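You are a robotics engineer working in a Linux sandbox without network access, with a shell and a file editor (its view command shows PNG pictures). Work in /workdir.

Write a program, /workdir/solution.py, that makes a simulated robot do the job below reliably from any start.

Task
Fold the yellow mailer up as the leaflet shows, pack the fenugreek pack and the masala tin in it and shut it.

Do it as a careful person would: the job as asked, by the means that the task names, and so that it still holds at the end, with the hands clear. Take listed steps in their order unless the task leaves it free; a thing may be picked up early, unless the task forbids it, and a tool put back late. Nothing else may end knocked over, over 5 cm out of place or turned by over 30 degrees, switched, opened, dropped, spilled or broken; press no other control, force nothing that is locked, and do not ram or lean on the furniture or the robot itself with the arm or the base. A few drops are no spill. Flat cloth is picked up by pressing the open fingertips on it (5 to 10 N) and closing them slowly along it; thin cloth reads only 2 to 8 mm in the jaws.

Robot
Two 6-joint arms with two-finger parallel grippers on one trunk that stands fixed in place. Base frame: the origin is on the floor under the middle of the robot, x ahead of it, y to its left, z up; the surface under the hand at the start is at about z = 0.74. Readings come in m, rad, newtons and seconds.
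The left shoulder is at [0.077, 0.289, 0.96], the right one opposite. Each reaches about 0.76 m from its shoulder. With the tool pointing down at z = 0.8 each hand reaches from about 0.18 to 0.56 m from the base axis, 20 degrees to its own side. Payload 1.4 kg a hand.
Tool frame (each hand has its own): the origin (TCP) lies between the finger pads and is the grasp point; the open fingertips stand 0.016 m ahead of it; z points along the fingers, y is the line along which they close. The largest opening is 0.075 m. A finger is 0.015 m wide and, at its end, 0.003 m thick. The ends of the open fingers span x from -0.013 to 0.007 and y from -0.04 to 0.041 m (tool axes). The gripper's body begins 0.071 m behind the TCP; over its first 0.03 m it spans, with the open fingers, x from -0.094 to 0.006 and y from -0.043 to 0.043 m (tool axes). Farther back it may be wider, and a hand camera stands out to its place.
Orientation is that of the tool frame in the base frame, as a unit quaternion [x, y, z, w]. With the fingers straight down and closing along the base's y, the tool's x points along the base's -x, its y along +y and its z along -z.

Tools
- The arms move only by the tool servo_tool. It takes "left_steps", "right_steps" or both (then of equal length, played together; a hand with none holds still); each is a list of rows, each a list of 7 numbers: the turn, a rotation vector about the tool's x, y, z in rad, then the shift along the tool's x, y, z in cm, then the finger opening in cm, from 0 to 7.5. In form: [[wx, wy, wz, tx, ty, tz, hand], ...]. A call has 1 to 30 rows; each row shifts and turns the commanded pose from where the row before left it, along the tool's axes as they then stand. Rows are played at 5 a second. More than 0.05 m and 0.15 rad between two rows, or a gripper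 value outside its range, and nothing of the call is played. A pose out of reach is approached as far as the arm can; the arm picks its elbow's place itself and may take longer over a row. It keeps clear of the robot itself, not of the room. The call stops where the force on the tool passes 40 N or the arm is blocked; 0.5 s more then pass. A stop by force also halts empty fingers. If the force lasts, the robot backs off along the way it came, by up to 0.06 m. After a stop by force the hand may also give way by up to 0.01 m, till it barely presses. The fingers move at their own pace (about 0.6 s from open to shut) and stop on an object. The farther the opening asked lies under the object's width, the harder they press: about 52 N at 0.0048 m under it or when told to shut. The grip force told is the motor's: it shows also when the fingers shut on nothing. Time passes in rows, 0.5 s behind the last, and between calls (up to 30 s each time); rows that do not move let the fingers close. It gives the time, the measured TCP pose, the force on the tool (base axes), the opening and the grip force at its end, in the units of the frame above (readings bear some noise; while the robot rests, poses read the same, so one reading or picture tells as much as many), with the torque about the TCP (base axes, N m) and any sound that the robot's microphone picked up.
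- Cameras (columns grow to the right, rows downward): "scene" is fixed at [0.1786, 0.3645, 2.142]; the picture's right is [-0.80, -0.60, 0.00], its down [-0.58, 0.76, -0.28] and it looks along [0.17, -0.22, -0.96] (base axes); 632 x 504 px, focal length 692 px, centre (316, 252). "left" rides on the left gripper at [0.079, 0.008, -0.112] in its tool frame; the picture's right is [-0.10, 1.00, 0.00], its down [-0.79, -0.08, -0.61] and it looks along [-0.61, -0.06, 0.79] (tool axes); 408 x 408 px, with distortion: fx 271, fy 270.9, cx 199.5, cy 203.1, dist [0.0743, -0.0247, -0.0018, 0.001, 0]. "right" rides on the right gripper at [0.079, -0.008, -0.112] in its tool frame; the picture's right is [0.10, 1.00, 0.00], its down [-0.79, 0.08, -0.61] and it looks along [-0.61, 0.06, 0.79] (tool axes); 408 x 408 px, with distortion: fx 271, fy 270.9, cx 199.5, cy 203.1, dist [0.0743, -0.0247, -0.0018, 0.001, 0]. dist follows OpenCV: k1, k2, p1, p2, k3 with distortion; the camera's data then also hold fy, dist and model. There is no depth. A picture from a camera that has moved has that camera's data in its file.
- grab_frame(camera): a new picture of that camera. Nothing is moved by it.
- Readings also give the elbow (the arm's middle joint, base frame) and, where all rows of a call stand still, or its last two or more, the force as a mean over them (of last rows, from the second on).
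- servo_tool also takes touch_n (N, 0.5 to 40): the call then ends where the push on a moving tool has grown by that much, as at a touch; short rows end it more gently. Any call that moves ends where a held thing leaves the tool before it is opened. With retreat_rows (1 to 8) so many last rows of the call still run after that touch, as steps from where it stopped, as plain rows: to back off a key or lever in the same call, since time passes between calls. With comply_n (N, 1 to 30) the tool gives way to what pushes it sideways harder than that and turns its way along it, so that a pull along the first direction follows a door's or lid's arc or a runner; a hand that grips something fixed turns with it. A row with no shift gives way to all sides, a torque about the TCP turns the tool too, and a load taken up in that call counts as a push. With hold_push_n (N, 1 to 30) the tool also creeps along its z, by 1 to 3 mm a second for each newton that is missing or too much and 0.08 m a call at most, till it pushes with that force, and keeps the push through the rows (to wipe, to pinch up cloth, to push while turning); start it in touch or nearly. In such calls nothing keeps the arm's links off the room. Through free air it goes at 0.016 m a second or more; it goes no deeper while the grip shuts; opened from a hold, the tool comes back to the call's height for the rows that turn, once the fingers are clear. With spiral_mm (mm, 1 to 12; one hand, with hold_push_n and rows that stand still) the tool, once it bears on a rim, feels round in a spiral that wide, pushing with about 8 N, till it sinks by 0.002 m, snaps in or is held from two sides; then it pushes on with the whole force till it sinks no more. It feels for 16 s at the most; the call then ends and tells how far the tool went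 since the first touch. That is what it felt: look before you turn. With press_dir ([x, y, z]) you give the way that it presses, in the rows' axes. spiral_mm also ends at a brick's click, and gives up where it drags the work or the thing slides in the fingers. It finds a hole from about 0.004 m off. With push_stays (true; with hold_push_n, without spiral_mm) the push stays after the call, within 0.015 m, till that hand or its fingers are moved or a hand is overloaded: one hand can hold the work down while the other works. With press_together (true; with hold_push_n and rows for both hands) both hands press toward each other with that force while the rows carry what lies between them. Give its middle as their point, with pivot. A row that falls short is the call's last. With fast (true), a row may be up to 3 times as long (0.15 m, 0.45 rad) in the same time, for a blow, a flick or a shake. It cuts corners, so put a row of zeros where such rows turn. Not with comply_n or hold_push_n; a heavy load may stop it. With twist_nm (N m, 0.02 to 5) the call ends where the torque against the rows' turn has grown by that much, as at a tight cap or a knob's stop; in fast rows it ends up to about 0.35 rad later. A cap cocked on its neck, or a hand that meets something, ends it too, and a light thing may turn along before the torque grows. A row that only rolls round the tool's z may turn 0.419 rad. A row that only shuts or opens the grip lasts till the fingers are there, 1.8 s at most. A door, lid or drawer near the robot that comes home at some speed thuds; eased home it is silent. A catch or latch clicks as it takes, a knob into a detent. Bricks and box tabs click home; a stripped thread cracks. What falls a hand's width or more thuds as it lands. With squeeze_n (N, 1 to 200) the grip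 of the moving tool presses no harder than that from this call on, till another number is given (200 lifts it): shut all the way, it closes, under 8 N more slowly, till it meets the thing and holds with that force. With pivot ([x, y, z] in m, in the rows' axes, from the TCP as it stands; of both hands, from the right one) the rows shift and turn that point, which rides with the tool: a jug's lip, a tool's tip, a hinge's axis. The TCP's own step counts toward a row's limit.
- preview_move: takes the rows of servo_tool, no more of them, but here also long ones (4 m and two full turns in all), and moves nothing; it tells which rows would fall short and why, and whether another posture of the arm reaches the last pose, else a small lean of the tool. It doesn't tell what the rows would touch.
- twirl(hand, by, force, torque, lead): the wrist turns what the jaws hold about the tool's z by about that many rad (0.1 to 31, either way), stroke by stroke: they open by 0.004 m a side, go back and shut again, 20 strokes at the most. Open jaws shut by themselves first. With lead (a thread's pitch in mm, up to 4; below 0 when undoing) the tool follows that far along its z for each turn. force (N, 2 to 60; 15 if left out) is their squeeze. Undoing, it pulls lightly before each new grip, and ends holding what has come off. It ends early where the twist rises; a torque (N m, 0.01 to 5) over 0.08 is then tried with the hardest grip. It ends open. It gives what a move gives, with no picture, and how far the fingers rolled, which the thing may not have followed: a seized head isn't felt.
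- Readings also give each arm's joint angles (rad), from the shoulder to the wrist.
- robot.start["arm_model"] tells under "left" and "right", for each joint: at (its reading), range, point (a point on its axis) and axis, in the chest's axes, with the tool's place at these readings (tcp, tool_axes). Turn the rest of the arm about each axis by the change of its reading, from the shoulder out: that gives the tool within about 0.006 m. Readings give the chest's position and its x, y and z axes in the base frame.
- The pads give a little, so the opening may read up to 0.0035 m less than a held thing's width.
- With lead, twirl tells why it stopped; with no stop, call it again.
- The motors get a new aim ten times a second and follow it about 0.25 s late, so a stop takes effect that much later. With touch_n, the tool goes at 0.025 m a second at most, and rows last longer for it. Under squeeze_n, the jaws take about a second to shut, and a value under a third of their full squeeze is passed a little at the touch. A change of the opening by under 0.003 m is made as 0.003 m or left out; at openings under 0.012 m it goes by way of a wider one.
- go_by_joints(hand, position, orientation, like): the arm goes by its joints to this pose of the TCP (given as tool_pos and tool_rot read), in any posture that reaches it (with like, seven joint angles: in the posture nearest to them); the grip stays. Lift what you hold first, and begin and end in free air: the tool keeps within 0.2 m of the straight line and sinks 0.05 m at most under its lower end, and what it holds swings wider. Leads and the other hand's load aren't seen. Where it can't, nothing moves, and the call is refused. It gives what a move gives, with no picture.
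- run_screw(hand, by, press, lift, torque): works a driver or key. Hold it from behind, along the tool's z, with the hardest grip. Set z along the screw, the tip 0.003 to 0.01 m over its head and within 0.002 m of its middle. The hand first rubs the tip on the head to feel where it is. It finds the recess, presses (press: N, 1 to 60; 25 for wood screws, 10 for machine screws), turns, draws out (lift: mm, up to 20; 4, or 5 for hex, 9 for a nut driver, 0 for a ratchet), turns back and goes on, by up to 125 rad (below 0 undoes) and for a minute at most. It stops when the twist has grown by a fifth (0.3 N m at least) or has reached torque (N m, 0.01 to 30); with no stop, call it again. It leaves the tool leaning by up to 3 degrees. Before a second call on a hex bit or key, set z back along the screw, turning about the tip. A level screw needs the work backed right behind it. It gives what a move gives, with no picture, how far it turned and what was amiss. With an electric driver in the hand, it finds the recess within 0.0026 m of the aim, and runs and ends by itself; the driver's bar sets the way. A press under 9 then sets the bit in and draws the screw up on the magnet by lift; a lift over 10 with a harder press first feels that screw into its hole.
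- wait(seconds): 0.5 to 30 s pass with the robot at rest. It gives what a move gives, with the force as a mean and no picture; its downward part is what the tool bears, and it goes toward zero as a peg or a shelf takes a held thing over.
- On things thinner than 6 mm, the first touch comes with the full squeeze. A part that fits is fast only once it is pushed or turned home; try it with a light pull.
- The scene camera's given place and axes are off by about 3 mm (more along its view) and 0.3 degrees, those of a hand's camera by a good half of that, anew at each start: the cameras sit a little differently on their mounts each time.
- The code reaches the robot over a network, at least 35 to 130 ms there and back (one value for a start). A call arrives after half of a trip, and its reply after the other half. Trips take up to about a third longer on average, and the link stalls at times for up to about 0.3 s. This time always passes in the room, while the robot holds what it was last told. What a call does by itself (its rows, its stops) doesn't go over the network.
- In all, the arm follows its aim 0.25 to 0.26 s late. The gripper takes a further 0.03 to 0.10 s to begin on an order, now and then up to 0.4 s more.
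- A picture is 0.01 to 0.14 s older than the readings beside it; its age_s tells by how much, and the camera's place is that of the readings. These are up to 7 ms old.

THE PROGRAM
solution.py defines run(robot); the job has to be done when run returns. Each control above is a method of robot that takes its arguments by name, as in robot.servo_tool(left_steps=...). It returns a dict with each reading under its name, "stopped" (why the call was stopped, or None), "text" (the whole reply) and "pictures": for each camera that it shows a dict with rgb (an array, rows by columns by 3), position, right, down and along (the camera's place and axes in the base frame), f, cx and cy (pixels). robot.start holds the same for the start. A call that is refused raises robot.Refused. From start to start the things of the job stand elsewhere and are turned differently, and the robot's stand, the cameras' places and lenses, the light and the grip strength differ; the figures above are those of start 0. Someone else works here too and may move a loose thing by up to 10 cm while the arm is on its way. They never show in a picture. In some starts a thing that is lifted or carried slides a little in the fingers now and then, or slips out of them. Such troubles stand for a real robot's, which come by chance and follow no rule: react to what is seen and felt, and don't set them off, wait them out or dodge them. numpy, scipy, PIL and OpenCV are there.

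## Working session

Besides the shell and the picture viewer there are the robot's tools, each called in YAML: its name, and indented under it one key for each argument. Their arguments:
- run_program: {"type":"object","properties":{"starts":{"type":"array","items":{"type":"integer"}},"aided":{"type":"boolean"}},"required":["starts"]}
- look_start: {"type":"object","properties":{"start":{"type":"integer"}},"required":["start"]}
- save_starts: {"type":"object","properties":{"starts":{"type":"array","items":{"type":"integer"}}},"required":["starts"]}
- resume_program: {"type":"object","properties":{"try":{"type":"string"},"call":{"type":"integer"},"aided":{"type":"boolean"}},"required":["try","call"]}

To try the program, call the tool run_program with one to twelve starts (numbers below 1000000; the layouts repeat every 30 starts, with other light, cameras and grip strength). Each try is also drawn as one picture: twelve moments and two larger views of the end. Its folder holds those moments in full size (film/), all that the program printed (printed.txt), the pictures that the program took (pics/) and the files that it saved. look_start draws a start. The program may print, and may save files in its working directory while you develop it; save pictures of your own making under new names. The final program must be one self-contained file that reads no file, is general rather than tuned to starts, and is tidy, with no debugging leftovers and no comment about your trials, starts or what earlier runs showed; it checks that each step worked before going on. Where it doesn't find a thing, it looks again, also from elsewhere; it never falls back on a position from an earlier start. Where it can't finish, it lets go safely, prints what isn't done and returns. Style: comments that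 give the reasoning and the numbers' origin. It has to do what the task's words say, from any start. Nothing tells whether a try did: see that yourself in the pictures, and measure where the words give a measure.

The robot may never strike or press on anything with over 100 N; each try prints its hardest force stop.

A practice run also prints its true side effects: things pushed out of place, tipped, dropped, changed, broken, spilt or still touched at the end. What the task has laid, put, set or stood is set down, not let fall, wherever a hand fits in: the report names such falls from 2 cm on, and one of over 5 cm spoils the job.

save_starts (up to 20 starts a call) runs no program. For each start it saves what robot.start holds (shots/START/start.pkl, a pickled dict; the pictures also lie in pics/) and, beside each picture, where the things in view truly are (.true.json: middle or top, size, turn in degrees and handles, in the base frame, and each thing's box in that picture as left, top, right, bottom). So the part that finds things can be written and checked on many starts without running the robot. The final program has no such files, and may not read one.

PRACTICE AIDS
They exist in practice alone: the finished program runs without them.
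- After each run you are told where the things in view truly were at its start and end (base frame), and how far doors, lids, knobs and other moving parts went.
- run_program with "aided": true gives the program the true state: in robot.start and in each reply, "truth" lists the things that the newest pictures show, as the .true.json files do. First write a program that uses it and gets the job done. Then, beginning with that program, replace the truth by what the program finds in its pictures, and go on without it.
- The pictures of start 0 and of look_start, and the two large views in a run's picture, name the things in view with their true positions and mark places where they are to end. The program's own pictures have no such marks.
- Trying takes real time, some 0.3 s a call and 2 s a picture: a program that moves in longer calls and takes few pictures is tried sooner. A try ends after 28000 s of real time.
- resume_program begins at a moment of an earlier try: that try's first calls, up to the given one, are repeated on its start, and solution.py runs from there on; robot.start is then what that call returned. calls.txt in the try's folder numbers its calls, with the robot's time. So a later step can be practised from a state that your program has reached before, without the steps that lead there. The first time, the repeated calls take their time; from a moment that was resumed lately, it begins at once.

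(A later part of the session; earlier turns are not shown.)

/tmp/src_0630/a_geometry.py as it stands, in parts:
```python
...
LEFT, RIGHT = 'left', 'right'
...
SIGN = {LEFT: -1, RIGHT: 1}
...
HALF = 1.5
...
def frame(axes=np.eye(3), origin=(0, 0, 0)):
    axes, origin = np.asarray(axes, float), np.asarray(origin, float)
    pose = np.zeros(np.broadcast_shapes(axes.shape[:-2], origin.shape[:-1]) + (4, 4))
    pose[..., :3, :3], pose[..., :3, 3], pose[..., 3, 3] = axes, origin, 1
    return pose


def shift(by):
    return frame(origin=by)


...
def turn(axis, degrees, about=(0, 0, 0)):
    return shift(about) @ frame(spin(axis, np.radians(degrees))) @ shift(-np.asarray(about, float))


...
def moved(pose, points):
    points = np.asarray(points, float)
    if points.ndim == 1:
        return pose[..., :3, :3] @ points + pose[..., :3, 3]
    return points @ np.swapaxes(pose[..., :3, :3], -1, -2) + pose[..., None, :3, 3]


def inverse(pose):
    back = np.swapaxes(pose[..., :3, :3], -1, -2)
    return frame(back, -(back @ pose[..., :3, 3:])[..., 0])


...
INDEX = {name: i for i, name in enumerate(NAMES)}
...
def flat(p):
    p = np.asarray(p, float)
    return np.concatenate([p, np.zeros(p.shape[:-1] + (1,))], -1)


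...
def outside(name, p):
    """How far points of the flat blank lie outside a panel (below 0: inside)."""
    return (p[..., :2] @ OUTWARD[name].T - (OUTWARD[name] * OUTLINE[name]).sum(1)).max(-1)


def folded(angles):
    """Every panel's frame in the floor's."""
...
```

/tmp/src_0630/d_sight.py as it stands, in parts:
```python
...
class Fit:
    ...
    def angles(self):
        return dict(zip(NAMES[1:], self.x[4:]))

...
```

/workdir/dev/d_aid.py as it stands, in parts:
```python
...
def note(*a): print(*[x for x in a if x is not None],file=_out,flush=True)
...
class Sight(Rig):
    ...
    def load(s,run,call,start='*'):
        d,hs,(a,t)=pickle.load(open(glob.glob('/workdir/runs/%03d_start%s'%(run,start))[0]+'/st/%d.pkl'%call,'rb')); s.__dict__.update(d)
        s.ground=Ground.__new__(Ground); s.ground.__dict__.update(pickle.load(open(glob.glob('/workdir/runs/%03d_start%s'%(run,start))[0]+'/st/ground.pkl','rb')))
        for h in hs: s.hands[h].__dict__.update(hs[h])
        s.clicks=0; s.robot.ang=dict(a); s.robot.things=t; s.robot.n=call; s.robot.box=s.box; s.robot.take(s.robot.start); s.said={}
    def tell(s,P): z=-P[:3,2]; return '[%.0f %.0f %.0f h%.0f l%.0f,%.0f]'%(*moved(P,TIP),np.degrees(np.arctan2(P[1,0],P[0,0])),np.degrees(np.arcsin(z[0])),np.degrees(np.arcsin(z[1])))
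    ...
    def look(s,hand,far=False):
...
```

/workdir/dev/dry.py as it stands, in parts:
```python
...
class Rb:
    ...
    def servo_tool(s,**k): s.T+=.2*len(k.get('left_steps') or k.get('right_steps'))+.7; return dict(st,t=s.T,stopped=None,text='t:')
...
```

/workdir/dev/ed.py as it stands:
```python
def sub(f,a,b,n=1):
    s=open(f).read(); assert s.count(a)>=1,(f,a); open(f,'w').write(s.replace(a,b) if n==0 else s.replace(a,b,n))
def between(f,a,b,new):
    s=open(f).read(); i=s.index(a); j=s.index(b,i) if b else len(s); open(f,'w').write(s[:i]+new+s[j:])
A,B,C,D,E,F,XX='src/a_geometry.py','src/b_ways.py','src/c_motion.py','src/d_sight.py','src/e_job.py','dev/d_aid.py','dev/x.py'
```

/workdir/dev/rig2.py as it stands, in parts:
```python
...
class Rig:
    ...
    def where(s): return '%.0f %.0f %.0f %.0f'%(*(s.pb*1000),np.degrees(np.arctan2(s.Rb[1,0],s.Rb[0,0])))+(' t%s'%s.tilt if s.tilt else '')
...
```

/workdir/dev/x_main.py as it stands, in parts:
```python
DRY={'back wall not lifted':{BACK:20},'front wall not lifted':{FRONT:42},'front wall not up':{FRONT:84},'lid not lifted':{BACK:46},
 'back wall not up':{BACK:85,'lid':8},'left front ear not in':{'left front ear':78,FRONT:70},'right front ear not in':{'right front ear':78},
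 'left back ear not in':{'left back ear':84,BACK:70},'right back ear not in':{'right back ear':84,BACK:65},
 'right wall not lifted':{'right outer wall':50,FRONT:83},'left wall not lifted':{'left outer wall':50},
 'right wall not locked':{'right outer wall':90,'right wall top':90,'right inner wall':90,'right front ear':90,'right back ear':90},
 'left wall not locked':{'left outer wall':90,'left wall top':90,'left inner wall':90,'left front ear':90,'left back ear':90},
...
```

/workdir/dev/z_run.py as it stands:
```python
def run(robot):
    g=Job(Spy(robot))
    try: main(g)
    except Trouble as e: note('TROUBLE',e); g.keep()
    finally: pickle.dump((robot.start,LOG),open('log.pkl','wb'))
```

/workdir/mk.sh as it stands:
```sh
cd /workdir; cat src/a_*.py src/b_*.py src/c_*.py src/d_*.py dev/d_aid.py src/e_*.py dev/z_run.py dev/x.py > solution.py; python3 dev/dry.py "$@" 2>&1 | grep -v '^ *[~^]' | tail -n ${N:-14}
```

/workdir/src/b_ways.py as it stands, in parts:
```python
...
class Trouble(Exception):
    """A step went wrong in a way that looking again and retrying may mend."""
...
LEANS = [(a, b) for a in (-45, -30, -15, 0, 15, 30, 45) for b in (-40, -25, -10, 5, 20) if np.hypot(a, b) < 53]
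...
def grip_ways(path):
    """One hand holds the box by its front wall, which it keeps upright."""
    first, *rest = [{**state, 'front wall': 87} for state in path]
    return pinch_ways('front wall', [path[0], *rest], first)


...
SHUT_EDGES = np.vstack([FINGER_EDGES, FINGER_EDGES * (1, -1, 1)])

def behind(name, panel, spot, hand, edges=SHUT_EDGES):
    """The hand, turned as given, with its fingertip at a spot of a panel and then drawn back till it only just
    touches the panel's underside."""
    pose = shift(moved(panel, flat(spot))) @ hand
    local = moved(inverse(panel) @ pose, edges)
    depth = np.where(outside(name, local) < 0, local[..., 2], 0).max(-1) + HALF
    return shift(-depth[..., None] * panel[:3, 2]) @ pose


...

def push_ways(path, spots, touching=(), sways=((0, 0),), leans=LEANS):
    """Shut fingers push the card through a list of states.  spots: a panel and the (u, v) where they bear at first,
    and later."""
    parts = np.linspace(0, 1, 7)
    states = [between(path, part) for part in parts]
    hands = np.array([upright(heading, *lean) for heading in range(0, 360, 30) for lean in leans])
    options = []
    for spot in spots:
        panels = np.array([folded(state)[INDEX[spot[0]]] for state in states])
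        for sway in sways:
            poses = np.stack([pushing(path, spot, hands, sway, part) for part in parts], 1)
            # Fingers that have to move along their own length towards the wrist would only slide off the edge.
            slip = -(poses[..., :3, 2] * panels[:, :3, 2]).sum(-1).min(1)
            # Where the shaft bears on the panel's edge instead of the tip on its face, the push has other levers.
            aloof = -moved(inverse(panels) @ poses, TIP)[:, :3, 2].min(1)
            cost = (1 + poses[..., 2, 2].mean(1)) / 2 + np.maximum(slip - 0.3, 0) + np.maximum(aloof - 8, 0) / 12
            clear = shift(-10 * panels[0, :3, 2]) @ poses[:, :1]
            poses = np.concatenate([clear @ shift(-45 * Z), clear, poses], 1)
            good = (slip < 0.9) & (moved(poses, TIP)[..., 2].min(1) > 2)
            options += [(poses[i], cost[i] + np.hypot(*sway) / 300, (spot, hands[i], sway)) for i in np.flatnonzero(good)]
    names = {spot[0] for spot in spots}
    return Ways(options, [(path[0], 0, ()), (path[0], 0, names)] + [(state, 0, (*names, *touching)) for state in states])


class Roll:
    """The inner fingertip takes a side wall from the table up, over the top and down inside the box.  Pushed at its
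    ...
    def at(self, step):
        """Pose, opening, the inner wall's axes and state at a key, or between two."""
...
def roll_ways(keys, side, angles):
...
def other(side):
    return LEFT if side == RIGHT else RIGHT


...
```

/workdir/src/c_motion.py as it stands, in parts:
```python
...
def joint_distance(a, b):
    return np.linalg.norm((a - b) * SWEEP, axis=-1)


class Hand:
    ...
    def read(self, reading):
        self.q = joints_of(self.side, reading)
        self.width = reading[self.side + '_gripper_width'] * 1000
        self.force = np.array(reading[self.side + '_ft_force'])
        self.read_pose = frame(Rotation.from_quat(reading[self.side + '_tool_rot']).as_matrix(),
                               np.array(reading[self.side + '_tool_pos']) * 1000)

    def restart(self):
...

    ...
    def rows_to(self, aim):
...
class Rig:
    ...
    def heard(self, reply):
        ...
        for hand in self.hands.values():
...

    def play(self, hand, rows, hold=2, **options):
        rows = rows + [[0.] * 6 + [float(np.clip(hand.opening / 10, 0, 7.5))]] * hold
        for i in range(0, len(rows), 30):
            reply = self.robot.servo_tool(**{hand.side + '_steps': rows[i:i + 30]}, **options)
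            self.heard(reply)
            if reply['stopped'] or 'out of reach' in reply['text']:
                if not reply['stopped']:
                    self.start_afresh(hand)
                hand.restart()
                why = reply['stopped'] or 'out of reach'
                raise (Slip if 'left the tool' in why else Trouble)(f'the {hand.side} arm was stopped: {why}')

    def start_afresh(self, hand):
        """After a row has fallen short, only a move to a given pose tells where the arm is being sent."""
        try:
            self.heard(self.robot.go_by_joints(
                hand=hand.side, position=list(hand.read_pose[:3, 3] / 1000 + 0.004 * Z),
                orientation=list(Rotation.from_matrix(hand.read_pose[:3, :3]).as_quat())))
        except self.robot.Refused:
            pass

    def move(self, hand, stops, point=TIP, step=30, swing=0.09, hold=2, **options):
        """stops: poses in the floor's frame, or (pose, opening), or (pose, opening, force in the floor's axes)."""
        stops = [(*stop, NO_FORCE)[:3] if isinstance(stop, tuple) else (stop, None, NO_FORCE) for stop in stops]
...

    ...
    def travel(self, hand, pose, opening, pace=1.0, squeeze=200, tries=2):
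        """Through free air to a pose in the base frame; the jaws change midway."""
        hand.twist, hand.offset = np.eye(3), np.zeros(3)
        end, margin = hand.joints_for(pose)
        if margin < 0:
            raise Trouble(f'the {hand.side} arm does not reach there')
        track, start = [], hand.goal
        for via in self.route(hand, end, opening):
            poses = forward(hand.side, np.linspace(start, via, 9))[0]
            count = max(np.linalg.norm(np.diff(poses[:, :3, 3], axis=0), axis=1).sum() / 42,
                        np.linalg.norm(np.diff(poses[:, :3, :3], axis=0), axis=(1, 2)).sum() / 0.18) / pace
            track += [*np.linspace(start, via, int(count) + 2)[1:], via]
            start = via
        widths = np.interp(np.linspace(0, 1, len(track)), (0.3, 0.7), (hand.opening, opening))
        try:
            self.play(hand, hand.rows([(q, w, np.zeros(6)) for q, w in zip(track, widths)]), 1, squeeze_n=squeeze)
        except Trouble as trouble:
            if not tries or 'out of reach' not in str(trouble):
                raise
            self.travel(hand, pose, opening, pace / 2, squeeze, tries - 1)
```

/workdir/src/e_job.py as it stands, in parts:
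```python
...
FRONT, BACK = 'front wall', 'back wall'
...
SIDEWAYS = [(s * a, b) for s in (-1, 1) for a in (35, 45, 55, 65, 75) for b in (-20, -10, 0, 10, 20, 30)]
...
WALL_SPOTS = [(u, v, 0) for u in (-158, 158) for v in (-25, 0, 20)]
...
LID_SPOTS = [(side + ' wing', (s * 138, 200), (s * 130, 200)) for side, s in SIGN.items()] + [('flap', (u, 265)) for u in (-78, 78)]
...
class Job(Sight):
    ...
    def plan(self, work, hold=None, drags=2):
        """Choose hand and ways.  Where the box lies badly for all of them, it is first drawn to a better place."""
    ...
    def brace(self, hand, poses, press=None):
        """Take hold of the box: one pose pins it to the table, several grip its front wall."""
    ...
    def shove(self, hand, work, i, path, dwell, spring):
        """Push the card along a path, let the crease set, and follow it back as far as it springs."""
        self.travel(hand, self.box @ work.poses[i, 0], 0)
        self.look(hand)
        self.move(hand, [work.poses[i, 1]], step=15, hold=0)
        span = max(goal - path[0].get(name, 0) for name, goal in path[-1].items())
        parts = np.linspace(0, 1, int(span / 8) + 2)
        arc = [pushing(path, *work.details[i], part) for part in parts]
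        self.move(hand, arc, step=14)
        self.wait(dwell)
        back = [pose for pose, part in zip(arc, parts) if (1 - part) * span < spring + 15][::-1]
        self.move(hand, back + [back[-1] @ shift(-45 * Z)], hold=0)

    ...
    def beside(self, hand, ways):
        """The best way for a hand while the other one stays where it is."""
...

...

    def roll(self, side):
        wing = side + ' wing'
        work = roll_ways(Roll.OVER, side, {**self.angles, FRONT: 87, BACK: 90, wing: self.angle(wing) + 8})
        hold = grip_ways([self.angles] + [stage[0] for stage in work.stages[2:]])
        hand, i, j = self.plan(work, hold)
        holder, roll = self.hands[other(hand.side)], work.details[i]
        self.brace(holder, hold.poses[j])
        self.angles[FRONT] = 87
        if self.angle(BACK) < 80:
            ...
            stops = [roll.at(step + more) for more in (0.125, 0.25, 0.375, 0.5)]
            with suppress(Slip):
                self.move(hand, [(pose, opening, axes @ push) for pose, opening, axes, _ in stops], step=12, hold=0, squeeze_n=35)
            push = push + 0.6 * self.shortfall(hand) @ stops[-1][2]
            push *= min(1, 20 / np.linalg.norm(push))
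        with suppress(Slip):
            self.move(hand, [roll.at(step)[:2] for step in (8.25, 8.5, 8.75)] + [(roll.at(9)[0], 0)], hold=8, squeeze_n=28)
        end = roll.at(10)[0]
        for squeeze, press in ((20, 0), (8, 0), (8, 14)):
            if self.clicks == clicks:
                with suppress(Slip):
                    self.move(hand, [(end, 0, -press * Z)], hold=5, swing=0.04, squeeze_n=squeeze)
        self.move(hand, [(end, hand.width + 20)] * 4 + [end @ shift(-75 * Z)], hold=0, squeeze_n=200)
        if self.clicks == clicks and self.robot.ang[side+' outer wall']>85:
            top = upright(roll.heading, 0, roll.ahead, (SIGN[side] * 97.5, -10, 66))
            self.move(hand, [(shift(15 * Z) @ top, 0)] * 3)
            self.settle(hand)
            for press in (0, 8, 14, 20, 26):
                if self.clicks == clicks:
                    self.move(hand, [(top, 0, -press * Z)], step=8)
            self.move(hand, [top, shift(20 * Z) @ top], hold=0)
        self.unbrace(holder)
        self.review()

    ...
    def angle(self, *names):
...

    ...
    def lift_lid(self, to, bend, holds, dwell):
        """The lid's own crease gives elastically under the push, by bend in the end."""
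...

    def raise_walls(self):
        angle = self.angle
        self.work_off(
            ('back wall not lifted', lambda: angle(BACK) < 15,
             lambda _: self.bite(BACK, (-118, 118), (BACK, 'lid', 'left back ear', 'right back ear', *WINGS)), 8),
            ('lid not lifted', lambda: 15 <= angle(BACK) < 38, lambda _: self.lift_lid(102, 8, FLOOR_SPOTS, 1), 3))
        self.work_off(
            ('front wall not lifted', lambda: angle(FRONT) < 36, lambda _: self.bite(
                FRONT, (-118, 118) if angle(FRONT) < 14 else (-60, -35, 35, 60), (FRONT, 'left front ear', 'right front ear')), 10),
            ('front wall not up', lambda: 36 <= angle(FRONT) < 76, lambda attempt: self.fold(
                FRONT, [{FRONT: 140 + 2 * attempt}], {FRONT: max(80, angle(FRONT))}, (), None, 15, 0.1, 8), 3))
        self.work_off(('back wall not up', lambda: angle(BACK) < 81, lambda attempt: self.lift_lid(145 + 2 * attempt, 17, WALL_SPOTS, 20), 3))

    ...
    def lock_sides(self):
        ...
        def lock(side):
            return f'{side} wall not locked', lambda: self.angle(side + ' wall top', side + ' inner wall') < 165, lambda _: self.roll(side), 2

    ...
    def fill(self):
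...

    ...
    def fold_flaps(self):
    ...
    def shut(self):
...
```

View /workdir/runs/080_start0/film.png

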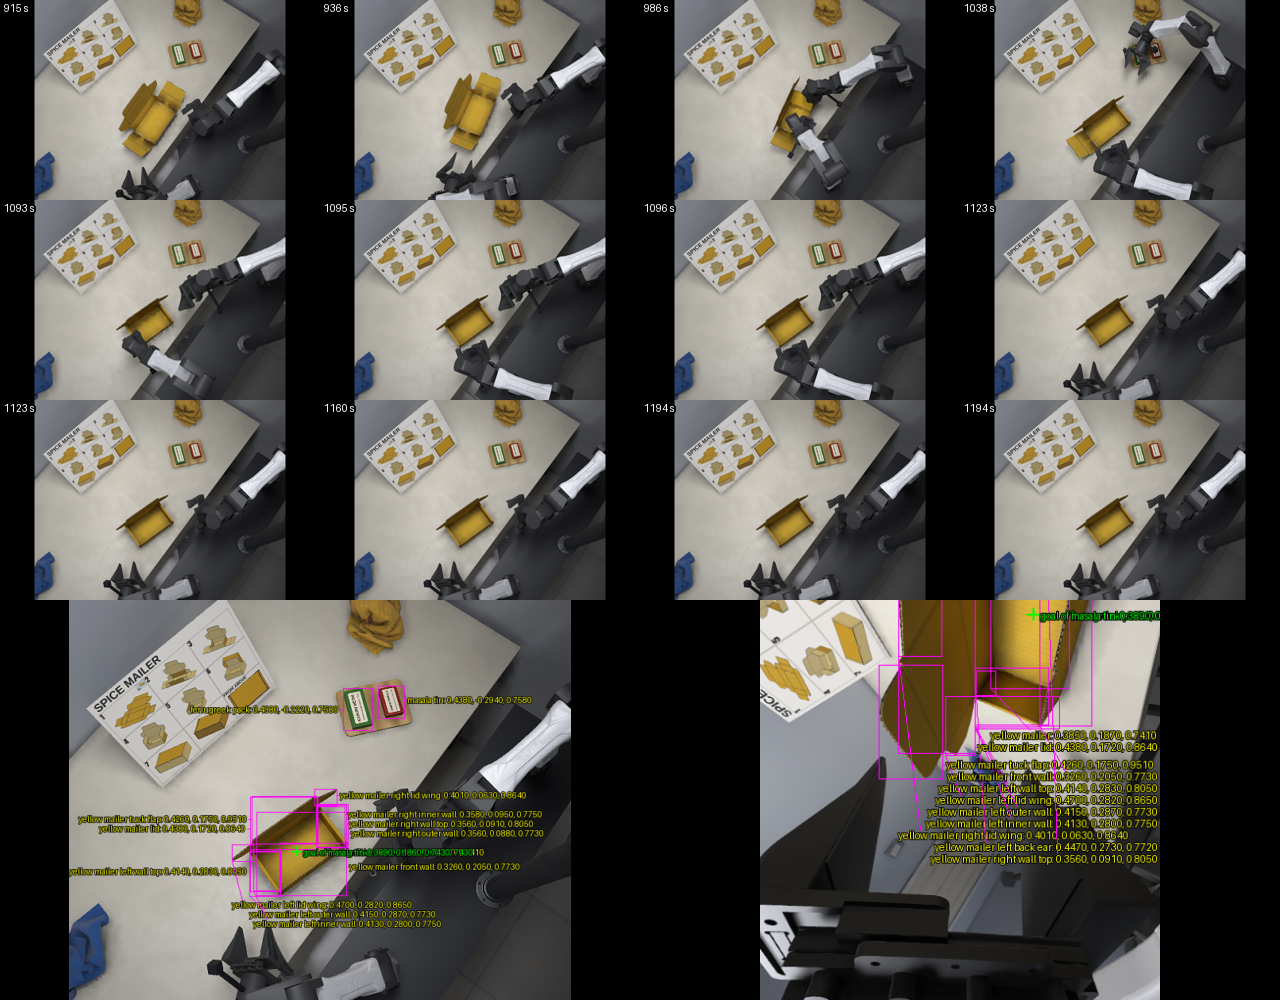

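```bash
cd /workdir && for s in 0 10 21; do echo "## $s"; sed -n '/lid not lifted 0/,/front wall not lifted 0/p;/back wall not up 0/,/ear not in 0/p' runs/076_start$s/out.txt | grep -vE "settle|look|^drag" | cut -c1-140 | head -34; done
```

```text
## 0
-- lid not lifted 0
plan 0.41 left room 16 [80 -30 2 h-0 l-14,-25] [-78 248 84 h-104 l-65,-0]
63 l -78 9 194 F -2 5 0 w0 BW=100 L=8
65 l -121 214 150 F 2 -5 -0 w0 BW=47 L=1
71 == t=159 [391. 156. -62.] 
-- front wall not lifted 0
-- back wall not up 0
plan 0.61 right room 6 [-158 0 2 h-59 l-29,-10] [138 174 83 h-82 l75,-0]
214 r 126 -52 75 F 0 3 4 w0 RBE=-3 LBE=-3 RLW=20
215 wait RBE=-6 LBE=-6
216 r 177 119 123 F -2 3 -2 w0 BW=80 RBE=-1 LBE=-1 RLW=9
222 == t=505 [ 452.  210. -105.] 
-- back wall not up 1
plan 1.37 right room 13 [-158 0 2 h-59 l-29,-10] [78 108 199 h0 l63,10]
229 r 70 -121 92 F -1 1 3 w0 LBE=-6 L=23
231 r 118 113 205 F -4 5 1 w0 BW=83 LBE=-1 L=12 RLW=7
237 == t=565 [ 451.  210. -105.] 
-- left front ear not in 0
## 10
-- lid not lifted 0
33 l -68 -120 0 F 1 5 14 w0 B(-54 -104 -1) BW=26
39 == t=74 [387. 196. -67.] B(-2 -14 -1)
plan 0.21 left room 15 [80 -30 2 h30 l-14,-25] [-78 250 80 h-95 l-63,-10]
46 l -79 7 196 F -0 3 0 w0 B(1 2 -1) BW=23
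54 == t=116 [390. 196. -68.] B(1 2 -1)
-- lid not lifted 1
plan 0.08 left room 13 [80 -30 2 h30 l-14,-25] [-78 258 57 h-95 l-63,-10]
62 l -79 12 195 F -1 4 -0 w0 BW=101 L=8
64 l -123 201 167 F 2 -5 -0 w0 BW=49 L=1
70 == t=160 [391. 195. -69.] 
-- front wall not lifted 0
-- back wall not up 0
plan 0.66 right room 7 [-158 0 2 h-59 l-29,-10] [138 175 82 h-82 l75,-0]
239 r 180 126 131 F -1 3 -2 w0 BW=51 RLW=12
245 == t=547 [ 447.  179. -103.] 
-- back wall not up 1
plan 0.87 right room 11 [-158 0 2 h-59 l-29,-10] [78 207 144 h-66 l75,-0]
253 r 77 -115 87 F 0 1 3 w0 LBE=-5 L=26 RLW=9
254 wait FW=81
255 r 127 125 203 F -3 4 0 w0 LBE=-1 BW=82 L=13
261 == t=606 [ 447.  179. -103.] 
-- left front ear not in 0
## 21
-- lid not lifted 0
196 l 63 -103 -2 F -2 6 12 w0 B(51 -82 2) BW=31
201 == t=369 [352. 215. -76.] B(-16 -5 2)
plan 0.35 right room 25 [-40 -30 2 h180 l14,-25] [137 189 59 h-109 l65,-20]
209 r 140 41 127 F 1 5 -3 w0 BW=94 RLW=14 L=5
211 r 183 155 75 F -1 6 -4 w0 BW=44 RLW=1
218 == t=411 [354. 216. -76.] L=1
-- front wall not lifted 0
-- back wall not up 0
406 l 45 -135 39 F 1 3 -1 w3 B(-4 -59 -10) tilt1 BW=39
411 == t=835 [ 396.  201. -114.] B(1 -4 1)
plan 0.89 right room 18 [-158 0 2 h-59 l-29,-10] [78 231 114 h-93 l50,20]
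419 r 73 -113 79 F 1 2 3 w0 BW=115 LBE=-5 L=22
420 wait LBE=-7
421 r 110 142 206 F -3 4 1 w0 BW=82 LBE=-1 L=10
427 == t=888 [ 396.  201. -114.] 
-- left front ear not in 0
```

```bash
cd /workdir && cat > /tmp/p1.py <<'EOF'
exec(open('dev/ed.py').read())
between(B,"def behind(","def push_ways(",'''def behind(name, panel, spot, hand, edges=SHUT_EDGES, face=1):
    """The hand, turned as given, with its fingertip at a spot of a panel and then drawn back till it only just
    touches the panel's underside (face -1: its upper side)."""
    pose = shift(moved(panel, flat(spot))) @ hand
    local = moved(inverse(panel) @ pose, edges)
    depth = np.where(outside(name, local) < 0, face * local[..., 2], 0).max(-1) + HALF
    return shift(-face * depth[..., None] * panel[:3, 2]) @ pose


def facing(path):
    """1 where a path folds the card further, -1 where it opens it."""
    return np.sign(max((goal - path[0].get(name, 0) for name, goal in path[-1].items()), key=abs))


def pushing(path, spot, hand, sway, part):
    """Pose some part of the way through a push; the hand sways by (aside, ahead) degrees over the whole of it."""
    name, first, later = spot[0], np.array(spot[1]), np.array(spot[-1])
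    hand = turn(Y, sway[0] * part) @ turn(X, -sway[1] * part) @ hand
    return behind(name, folded(between(path, part))[INDEX[name]], first + (later - first) * min(4 * part, 1), hand, face=facing(path))


''')
sub(B,"        panels = np.array([folded(state)[INDEX[spot[0]]] for state in states])\n","        panels = np.array([folded(state)[INDEX[spot[0]]] for state in states]) @ frame(np.diag([1, facing(path), facing(path)]))\n")
sub(E,"span = max(goal - path[0].get(name, 0) for","span = max(abs(goal - path[0].get(name, 0)) for")
between(C,"            if reply['stopped'] or 'out of reach'","    def start_afresh",'''            if reply['stopped'] or 'out of reach' in reply['text']:
                if reply['stopped']:
                    self.resume(self.hands[other(hand.side)])
                else:
                    self.start_afresh(hand)
                hand.restart()
                why = reply['stopped'] or 'out of reach'
                raise (Slip if 'left the tool' in why else Trouble)(f'the {hand.side} arm was stopped: {why}')

    def resume(self, hand):
        """A stop makes the robot drop its aim for the resting arm too."""
        aim, hand.aim = hand.aim, hand.q
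        if hand.side in self.holds:
            self.heard(self.robot.servo_tool(**{hand.side + '_steps': hand.rows_to(aim)}))
        else:
            hand.restart()

''')
sub(C,"""            self.travel(hand, pose, opening, pace / 2, squeeze, tries - 1)""","""            self.travel(hand, pose, opening, pace / 2, squeeze, tries - 1)
        if tries and joint_distance(hand.q, hand.goal) > 30:
            note('desync', joint_distance(hand.q, hand.goal))
            hand.restart()
            self.travel(hand, pose, opening, pace, squeeze, tries - 1)""")
between(E,"    def roll(self, side):","        self.travel(hand, self.box @ work.poses[i, 0], 0)\n        self.look(hand)\n        self.move(hand, [roll.at(step)[:2] for step in np.arange(0, 2.1",'''    def nudge(self, hand, change, *choices):
        """A light push on the lid while the other hand holds the box; choices: lists of spots, the better first."""
        path = [dict(self.angles), {**self.angles, **change}]
        for spots in choices:
            with suppress(Trouble):
                ways = push_ways(path, spots, (BACK, 'lid'), leans=SIDEWAYS + LEANS[::2])
                i = self.beside(hand, ways)
                break
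        else:
            raise Trouble('no way to nudge the lid')
        note('nudge', ways.details[i][0], self.tell(ways.poses[i, 1]))
        self.shove(hand, ways, i, path, 2, 20)

    def locked(self, side):
        return self.angle(side + ' wall top', side + ' inner wall') > 165

    def roll(self, side):
        wing, second = side + ' wing', self.locked(other(side))
        lid = {BACK: 88, 'lid': 4, wing: 2} if second else {BACK: 88, 'lid': max(self.angle('lid'), 9), wing: self.angle(wing) + 4}
        work = roll_ways(Roll.OVER, side, {**self.angles, FRONT: 87, **lid})
        hold = grip_ways([self.angles] + [stage[0] for stage in work.stages[2:]])
        hand, i, j = self.plan(work, hold)
        holder, roll = self.hands[other(hand.side)], work.details[i]
        self.brace(holder, hold.poses[j])
        self.angles[FRONT] = 87
        if second:
            self.nudge(hand, {'lid': -8, wing: -18}, [(wing, (SIGN[side] * 134, v)) for v in (195, 210)])
            self.angles.update({'lid': 2, wing: 0})
        elif self.angle(BACK) < 80:
            self.nudge(hand, {BACK: 94}, LID_SPOTS[2:], LID_SPOTS)
            self.angles[BACK] = 84
''')
sub(E,"for squeeze, press in ((20, 0), (8, 0), (8, 14)):","for squeeze, press in ((20, 0), (8, 12), (12, 20)):")
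sub(E,"        if self.clicks == clicks and self.robot.ang[side+' outer wall']>85:\n","        if self.robot.ang.get(side+' outer wall')>85:\n")
sub(E,"""                if self.clicks == clicks:
                    self.move(hand, [(top, 0, -press * Z)], step=8)""","""                self.move(hand, [(top, 0, -press * Z)], step=8)""")
sub(E,"lambda: self.angle(side + ' wall top', side + ' inner wall') < 165,","lambda: not self.locked(side),")
sub(E,"self.lift_lid(145 + 2 * attempt, 17, WALL_SPOTS, 20)","self.lift_lid(140 + 3 * attempt, 16, WALL_SPOTS, 30)")
sub(E,"lambda: angle(BACK) < 81,","lambda: angle(BACK) < 79,")
EOF
python3 /tmp/p1.py; cat > dev/x.py <<'EOF'
exec(open('/workdir/dev/x_main.py').read().split('def attempt')[0])
def attempt(g,what,act,i):
    g.loud=True; act(i)
    if getattr(g,'dry',0): g.angles.update(DRY[what]); g.robot.ang.update(g.angles)
Job.attempt=attempt
def main(g):
    g.load(76,369,0)
    for side in (RIGHT,LEFT):
        g.loud=False; g.roll(side)
        if getattr(g,'dry',0): g.angles.update(DRY[side+' wall not locked']); g.robot.ang.update(g.angles)
        if not g.locked(side): return
    g.fill(); g.fold_flaps(); note('-- shut 0'); g.loud=True; g.shut()
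EOF
N=40 sh mk.sh 0
```

```text
drag [376. 153. -87.] [400. 160. -75.]
plan 0.08 right room 5 [-86 -69 78 h178 l-30,-3] [190 -20 62 h-118 l33,-38]
nudge ('flap', (78, 265)) [78 125 195 h-74 l72,-10]
drag [400. 160. -75.] [ 400.  160. -105.]
plan 1.06 left room 9 [74 -65 76 h3 l45,-2] [-185 -20 68 h-67 l-37,-31]
nudge ('left wing', (-134, 210)) [-134 47 147 h0 l-0,-10]
-- fenugreek pack not packed 0
drag [ 400.  160. -105.] [ 360.  120. -115.]
plan 1.87 right room 13 [0 0 45 h-0 l12,-0]
 holds 54.0
-- masala tin not packed 0
plan 1.87 right room 14 [0 -8 54 h-0 l12,-0]
 holds 54.0
-- right wing not folded 0
plan 0.85 right room 11 [-66 -66 80 h179 l-15,-3] [132 88 119 h-118 l44,-10]
-- left wing not folded 0
drag [ 360.  120. -115.] [360.  80. -85.]
plan 1.16 left room 7 [74 -65 76 h3 l45,-2] [-130 89 119 h0 l-45,5]
-- flap not bent 0
drag [360.  80. -85.] [ 440.  200. -125.]
plan 1.20 right room 7 [-51 -66 80 h-1 l-15,-3] [65 78 214 h-5 l60,1]
-- flap not folded 0
plan 1.56 right room 13 [-46 -66 81 h-0 l-0,-3] [40 55 219 h-33 l42,20]
-- shut 0
plan 1.59 right room 9 [0 92 163 h0 l45,5]
dry ok 519 s sim, 60 s cpu
```

resume_program:
  try: "076_start0"
  call: 369
  aided: true

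```text
start 0: the program ran to its end; ended at 1583 s after 286 calls; force stops 1, the hardest at 40 N; side effects: none; picture: runs/081_start0/film.png
truly, at the start (base frame, m): yellow mailer middle [0.398, 0.166, 0.741], turned -63.0 degrees; fenugreek pack middle [0.498, -0.222, 0.758], turned -40.0 degrees; yellow mailer inside top [0.402, 0.168, 0.743], turned -63.0 degrees; masala tin middle [0.438, -0.294, 0.758], turned -40.0 degrees; yellow mailer front wall middle [0.316, 0.124, 0.741], turned to 0.0 degrees (shut 90.0, open 0.0); yellow mailer right front ear middle [0.374, 0.011, 0.741], turned to -0.0 degrees (shut 90.0, open 0.0); yellow mailer left front ear middle [0.259, 0.238, 0.741], turned to -0.0 degrees (shut 90.0, open 0.0); yellow mailer right outer wall middle [0.459, 0.046, 0.741], turned to 0.0 degrees (shut 90.0, open 0.0); yellow mailer left outer wall middle [0.338, 0.287, 0.741], turned to 0.0 degrees (shut 90.0, open 0.0); yellow mailer back wall middle [0.482, 0.208, 0.741], turned to -0.0 degrees (shut 90.0, open 0.0); yellow mailer right wall top middle [0.475, 0.015, 0.741], turned to 0.0 degrees (shut 90.0, open 0.0); yellow mailer left wall top middle [0.322, 0.318, 0.741], turned to 0.0 degrees (shut 90.0, open 0.0); yellow mailer right inner wall middle [0.491, -0.016, 0.741], turned to 0.0 degrees (shut 90.0, open 0.0); yellow mailer right back ear middle [0.538, 0.094, 0.741], turned to 0.0 degrees (shut 90.0, open 0.0); yellow mailer left inner wall middle [0.306, 0.348, 0.741], turned to 0.0 degrees (shut 90.0, open 0.0); yellow mailer left back ear middle [0.423, 0.321, 0.741], turned to 0.0 degrees (shut 90.0, open 0.0)
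truly, at the end (base frame, m): yellow mailer middle [0.376, 0.205, 0.741], turned -106.0 degrees; fenugreek pack middle [0.37, 0.207, 0.752], turned 71.0 degrees; yellow mailer inside top [0.38, 0.204, 0.743], turned -106.0 degrees; masala tin middle [0.371, 0.211, 0.77], turned 75.0 degrees; yellow mailer right lid wing middle [0.377, 0.106, 0.86], turned to 83.0 degrees (shut 90.0, open 0.0); yellow mailer left wall top middle [0.403, 0.302, 0.804], turned to 93.3 degrees (shut 90.0, open 0.0); yellow mailer left lid wing middle [0.428, 0.288, 0.86], turned to 84.6 degrees (shut 90.0, open 0.0); yellow mailer right wall top middle [0.349, 0.109, 0.805], turned to 87.8 degrees (shut 90.0, open 0.0); yellow mailer left outer wall middle [0.404, 0.305, 0.773], turned to 89.6 degrees (shut 90.0, open 0.0); yellow mailer tuck flap middle [0.409, 0.196, 0.95], turned to -1.2 degrees (shut 90.0, open 0.0); yellow mailer left inner wall middle [0.402, 0.298, 0.773], turned to 86.0 degrees (shut 90.0, open 0.0); yellow mailer right front ear middle [0.315, 0.118, 0.772], turned to 89.5 degrees (shut 90.0, open 0.0); yellow mailer right outer wall middle [0.348, 0.105, 0.773], turned to 89.6 degrees (shut 90.0, open 0.0); yellow mailer right inner wall middle [0.35, 0.112, 0.774], turned to 91.5 degrees (shut 90.0, open 0.0); yellow mailer front wall middle [0.316, 0.222, 0.773], turned to 89.0 degrees (shut 90.0, open 0.0); yellow mailer lid middle [0.425, 0.191, 0.863], turned to 12.1 degrees (shut 90.0, open 0.0)
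truly, parts that move: yellow mailer front wall turns from 90 (shut) to 0 (open) degrees: 0 at the start, 0 to 91.2 on the way, 89 at the end; yellow mailer right front ear turns from 90 (shut) to 0 (open) degrees: -0 at the start, -0 to 90.1 on the way, 89.5 at the end; yellow mailer left front ear turns from 90 (shut) to 0 (open) degrees: -0 at the start, -0 to 90 on the way, 89.5 at the end; yellow mailer right outer wall turns from 90 (shut) to 0 (open) degrees: 0 at the start, 0 to 90.4 on the way, 89.6 at the end; yellow mailer left outer wall turns from 90 (shut) to 0 (open) degrees: 0 at the start, 0 to 90.4 on the way, 89.6 at the end; yellow mailer back wall turns from 90 (shut) to 0 (open) degrees: -0 at the start, -0 to 91.2 on the way, 89.1 at the end; yellow mailer right wall top turns from 90 (shut) to 0 (open) degrees: 0 at the start, 0 to 93.7 on the way, 87.8 at the end; yellow mailer left wall top turns from 90 (shut) to 0 (open) degrees: 0 at the start, 0 to 97.8 on the way, 93.3 at the end
```

```bash
cd /workdir && cat runs/081_start0/out.txt | cut -c1-130 | awk '/pack not packed 0/{f=1} f||/nudge|!!|==|TROUBLE|RLW|LLW| L=/||(NR>0&&/WT=(7|8|9)/)' | head -120
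```

```text
373 r 73 -69 42 F -1 1 2 w43 FW=83 RFE=80 LFE=83 ROW=46 LOW=48 BW=70 RBE=83 LBE=80 L=10 RLW=7
380 == t=938 [398. 158. -76.] B(1 -2 -1)
nudge ('flap', (78, 265)) [78 124 195 h-74 l72,-10]
389 r 82 36 191 F -1 5 -1 w0 LOW=46 BW=91 LBE=87 L=13
401 r 97 -18 62 F 1 -3 2 w42 ROW=81 RWT=85 RIW=12 RBE=88
404 r 89 -16 59 F 4 -7 9 w34 RWT=73 RIW=36
405 r 94 -9 28 F 2 -3 3 w34 RWT=93 RIW=62 RBE=90
407 r 102 -2 26 F 0 -0 4 w15 B(-1 2 1) RWT=71 RIW=109
409 !! ['heard: click, click']
409 r 98 -4 18 F 1 0 15 w10 B(-1 2 1) RWT=80 RIW=101 LBE=83
426 == t=1023 [390. 161. -76.] B(-5 0 0) BW=87 L=11
436 == t=1044 [ 399.  202. -105.] B(-2 -1 0)
nudge ('left wing', (-134, 210)) [-134 37 145 h0 l-0,-10]
444 l -132 76 140 F 2 -7 -1 w0 BW=85 LBE=81 LLW=-8 L=1
446 l -134 42 187 F 1 -1 -1 w0 BW=87 LLW=-1 L=6
455 l -102 -18 63 F -2 2 2 w45 LOW=83 LWT=72
456 l -102 -18 59 F -3 1 2 w42 LOW=80 LWT=86
457 l -101 -18 57 F -2 2 2 w39 LWT=92
459 l -98 -16 56 F -2 -5 13 w33 LWT=74 LIW=43
460 l -91 -6 31 F 0 -1 3 w36 LOW=88 LWT=87 LIW=62
461 l -97 -3 26 F 1 -0 4 w36 LWT=98
462 l -102 -2 25 F 1 -6 12 w14 B(0 2 -1) LOW=90 LWT=72 LIW=108
464 !! ['heard: click, click']
464 l -101 -6 13 F -1 1 13 w10 B(0 2 -1) BW=89 LWT=81 LIW=99
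473 l -95 -19 60 F 0 0 17 w0 B(0 2 -1) LWT=92 LIW=88
477 r 73 -66 81 F -3 -0 -1 w40 B(35 -7 5) FW=89 RWT=85 RIW=95
482 == t=1124 [ 382.  170. -101.] B(35 -7 5)
-- fenugreek pack not packed 0
drag [ 382.  170. -101.] [ 360.  120. -125.]
488 r 23 -65 44 F 4 -0 0 w44 
489 r 21 -64 45 F 6 -2 1 w3 B(0 -2 -1)
490 r 47 -76 44 F -4 3 1 w3 B(52 -10 -24)
491 r 33 -63 84 F -4 -0 0 w40 B(-1 2 -1)
497 == t=1159 [ 362.  120. -126.] B(-1 2 -1)
plan 0.84 right room 2 [0 -8 45 h-0 l12,-0]
 item seen 0.49 [-5.9 -2.3  4. ]
500 r 199 299 26 F -0 0 2 w75 
503 settle [[0,6,10],[-4,6,12],[-2,0,3],[0,-1,1]]
504 r 202 302 6 F 0 1 5 w75 
505 r 201 303 5 F -1 1 6 w54 
 holds 53.6
506 r 202 302 56 F -0 0 -2 w54 
509 look r [-0.1 -0.1 -0.1  1.3 -0.9 -0.2] 0.23 of 44
510 r -3 -8 86 F 7 0 -0 w54 
514 settle [[2,0,-1],[-4,-2,5],[2,0,0],[-3,-1,7],[-3,1,6]]
515 r 1 -11 13 F -0 -0 1 w54 
516 r 4 -11 3 F -4 1 7 w54 
517 r -9 -8 81 F -1 0 -1 w62 
 route [0 -8 85 h-0 l12,-0] room 4 body 7 finger 4 links 22 trunk 133 joint 93 arms 91
 route [157 213 159 h-133 l39,43] room 60 body 198 finger 122 links 295 trunk 224 joint 60 arms 402
TROUBLE no free way for the right arm
519 l -135 -204 181 F 3 1 1 w75 
520 r 2 -8 120 F 0 0 -1 w75 B(-2 7 -2)
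527 == t=1229 [ 370.  117. -128.] B(-2 7 -2)
-- masala tin not packed 0
plan 0.93 right room 4 [0 -8 54 h-0 l24,-0]
 item seen 0.53 [-8.3 -5.7 -2. ]
531 r 290 289 24 F 1 1 1 w75 
535 settle [[-4,9,12],[-4,4,9],[2,-3,-4],[2,-3,-3],[1,-1,-2]]
536 r 293 291 6 F 2 -1 8 w74 
537 r 290 295 5 F 1 -1 9 w52 
 holds 52.2
538 r 291 294 59 F 0 0 -3 w52 
542 r 7 -9 70 F -5 -1 -1 w52 
545 settle [[-7,1,14],[-1,-1,-2],[0,-1,-1],[0,-1,0]]
546 r 3 -8 29 F -0 -0 2 w52 
547 r 5 -10 21 F 0 -0 5 w52 
548 r -6 -8 82 F 0 -0 -0 w60 
553 == t=1281 [ 371.  117. -128.] 
-- right wing not folded 0
drag [ 371.  117. -128.] [ 420.  200. -135.]
557 l -43 -69 37 F -2 -1 2 w44 
558 l -43 -66 37 F -1 -0 4 w3 B(-1 -5 1) FW=91
559 l -147 -71 38 F 2 -2 0 w3 B(-95 -15 -7)
560 l -49 -60 86 F 1 1 -1 w40 B(1 -2 -0)
564 == t=1310 [ 418.  201. -135.] B(1 -2 -0)
plan 0.61 right room 5 [-51 -63 80 h-1 l-15,-3] [132 72 122 h104 l42,20]
567 l -36 -66 37 F -2 -1 2 w44 
568 l -41 -66 34 F -2 2 14 w2 B(0 -3 -0) tilt1
572 r 137 72 112 F 4 1 1 w0 tilt1
573 r 76 39 123 F 10 1 -0 w0 B(1 -3 -1) tilt2 BW=91 L=30 RLW=9 TF=4
575 r 114 30 158 F -4 -2 2 w0 B(0 -3 -1) tilt2 L=16 TF=1
576 l -53 -64 81 F 1 0 -1 w40 B(0 -4 -2) LIW=87
581 == t=1362 [ 413.  206. -137.] B(0 -4 -2)
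-- right wing not folded 1
plan -0.24 right room 7 [-66 -63 80 h-1 l-15,-3] [133 59 123 h94 l45,5]
584 l -48 -66 41 F -2 -1 5 w44 
585 l -51 -65 39 F 0 1 16 w3 tilt2
588 r 136 59 116 F 3 -0 0 w0 tilt2
589 r 69 27 112 F 8 1 -2 w0 tilt2 RWT=88 RIW=91 L=9 RLW=139
590 wait tilt2 BW=89
591 r 113 3 148 F -4 -2 -0 w0 tilt1 FW=88 L=12 RLW=83
592 l -69 -66 78 F 0 1 -1 w40 B(-2 3 -2) LWT=94
597 == t=1409 [ 416.  207. -139.] B(-2 3 -2)
-- left wing not folded 0
drag [ 416.  207. -139.] [360. 160. -95.]
601 l -36 -65 39 F -1 -0 2 w43 
602 l -35 -65 37 F -1 -1 3 w2 B(-1 -2 1) FW=90
603 l 95 -80 40 F -3 0 -3 w2 B(79 -10 44) tilt1
604 l -52 -58 87 F 1 -1 -2 w40 B(-2 -9 0)
608 == t=1441 [351. 163. -95.] B(-2 -9 0)
plan -0.18 left room 5 [28 -64 76 h3 l45,-2] [-130 70 123 h-0 l-44,-10]
610 look r [ 0.3 -0.3 -0.1  1.3 -2.  -1. ] 0.37 of 106
611 r -0 -64 47 F 4 -1 2 w45 
612 r 0 -66 45 F 1 1 14 w2 tilt1
615 l -127 64 120 F -0 0 1 w0 tilt1
616 l -75 46 120 F -5 0 -0 w0 LLW=2 L=31 RLW=86 TF=-1
618 l -128 9 149 F -0 1 -2 w0 tilt3 BW=91 LLW=6 L=25 RLW=83
619 !! ['stopped in row 2 (right hand): the force on the tool passed its limit at 40 N (the readings are from after the stop); the
619 r 34 -78 5 F 2 -0 6 w40 B(1 -10 5) LLW=5
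TROUBLE the right arm was stopped: stopped in row 2 (right hand): the force on the tool passed its limit at 40 N (the readings are
620 l -151 -6 186 F 1 0 -2 w0 B(1 -10 5) LLW=2 L=16
621 r 56 -75 42 F -2 1 -0 w60 B(-0 -8 6)
626 == t=1499 [342. 164. -90.] B(-0 -8 6)
-- left wing not folded 1
drag [342. 164. -90.] [ 380.  200. -105.]
629 look r [-0.2 -0.3  0.   0.9 -0.8 -0.8] 0.45 of 66
630 r -23 -62 42 F 5 -2 1 w44 
631 r -25 -62 43 F 4 -1 -0 w3 
632 r -79 -16 43 F 6 -4 -1 w3 B(-42 33 -15)
```

```bash
cd /workdir && sed -n '/^632/,$p' runs/081_start0/out.txt | cut -c1-150; sed -n '/^464/,/^477/p' runs/081_start0/out.txt | cut -c1-130; ls runs/081_start0/film | head -20
```

```text
632 r -79 -16 43 F 6 -4 -1 w3 B(-42 33 -15)
633 r -4 -62 80 F -6 1 1 w40 B(-5 -6 0)
639 == t=1533 [ 375.  206. -105.] B(-5 -6 0)
plan -0.33 left room 12 [13 -62 76 h3 l45,-2] [-131 69 126 h44 l-40,-25]
642 r -12 -60 44 F 6 -0 1 w44 
643 r -11 -63 41 F 0 2 12 w3 tilt2
646 l -129 65 125 F -0 -1 2 w0 tilt2
647 l -64 29 113 F -4 1 -2 w0 FW=87 LLW=142 L=9
649 l -126 -15 138 F 0 1 -2 w0 BW=89 LLW=85 L=12
650 r 13 -69 76 F -4 1 -1 w40 FW=89
655 == t=1583 [ 376.  205. -106.] 
TROUBLE right wing not folded
464 !! ['heard: click, click']
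464 l -101 -6 13 F -1 1 13 w10 B(0 2 -1) BW=89 LWT=81 LIW=99
470 settle [[-2,4,5],[-2,3,4],[-1,1,2],[0,-1,-1],[0,-1,-1]]
473 l -95 -19 60 F 0 0 17 w0 B(0 2 -1) LWT=92 LIW=88
477 r 73 -66 81 F -3 -0 -1 w40 B(35 -7 5) FW=89 RWT=85 RIW=95
00_915s.png
01_988s.png
02_1044s.png
03_1100s.png
04_1125s.png
05_1222s.png
06_1230s.png
07_1310s.png
08_1409s.png
09_1441s.png
10_1533s.png
11_1583s.png
```

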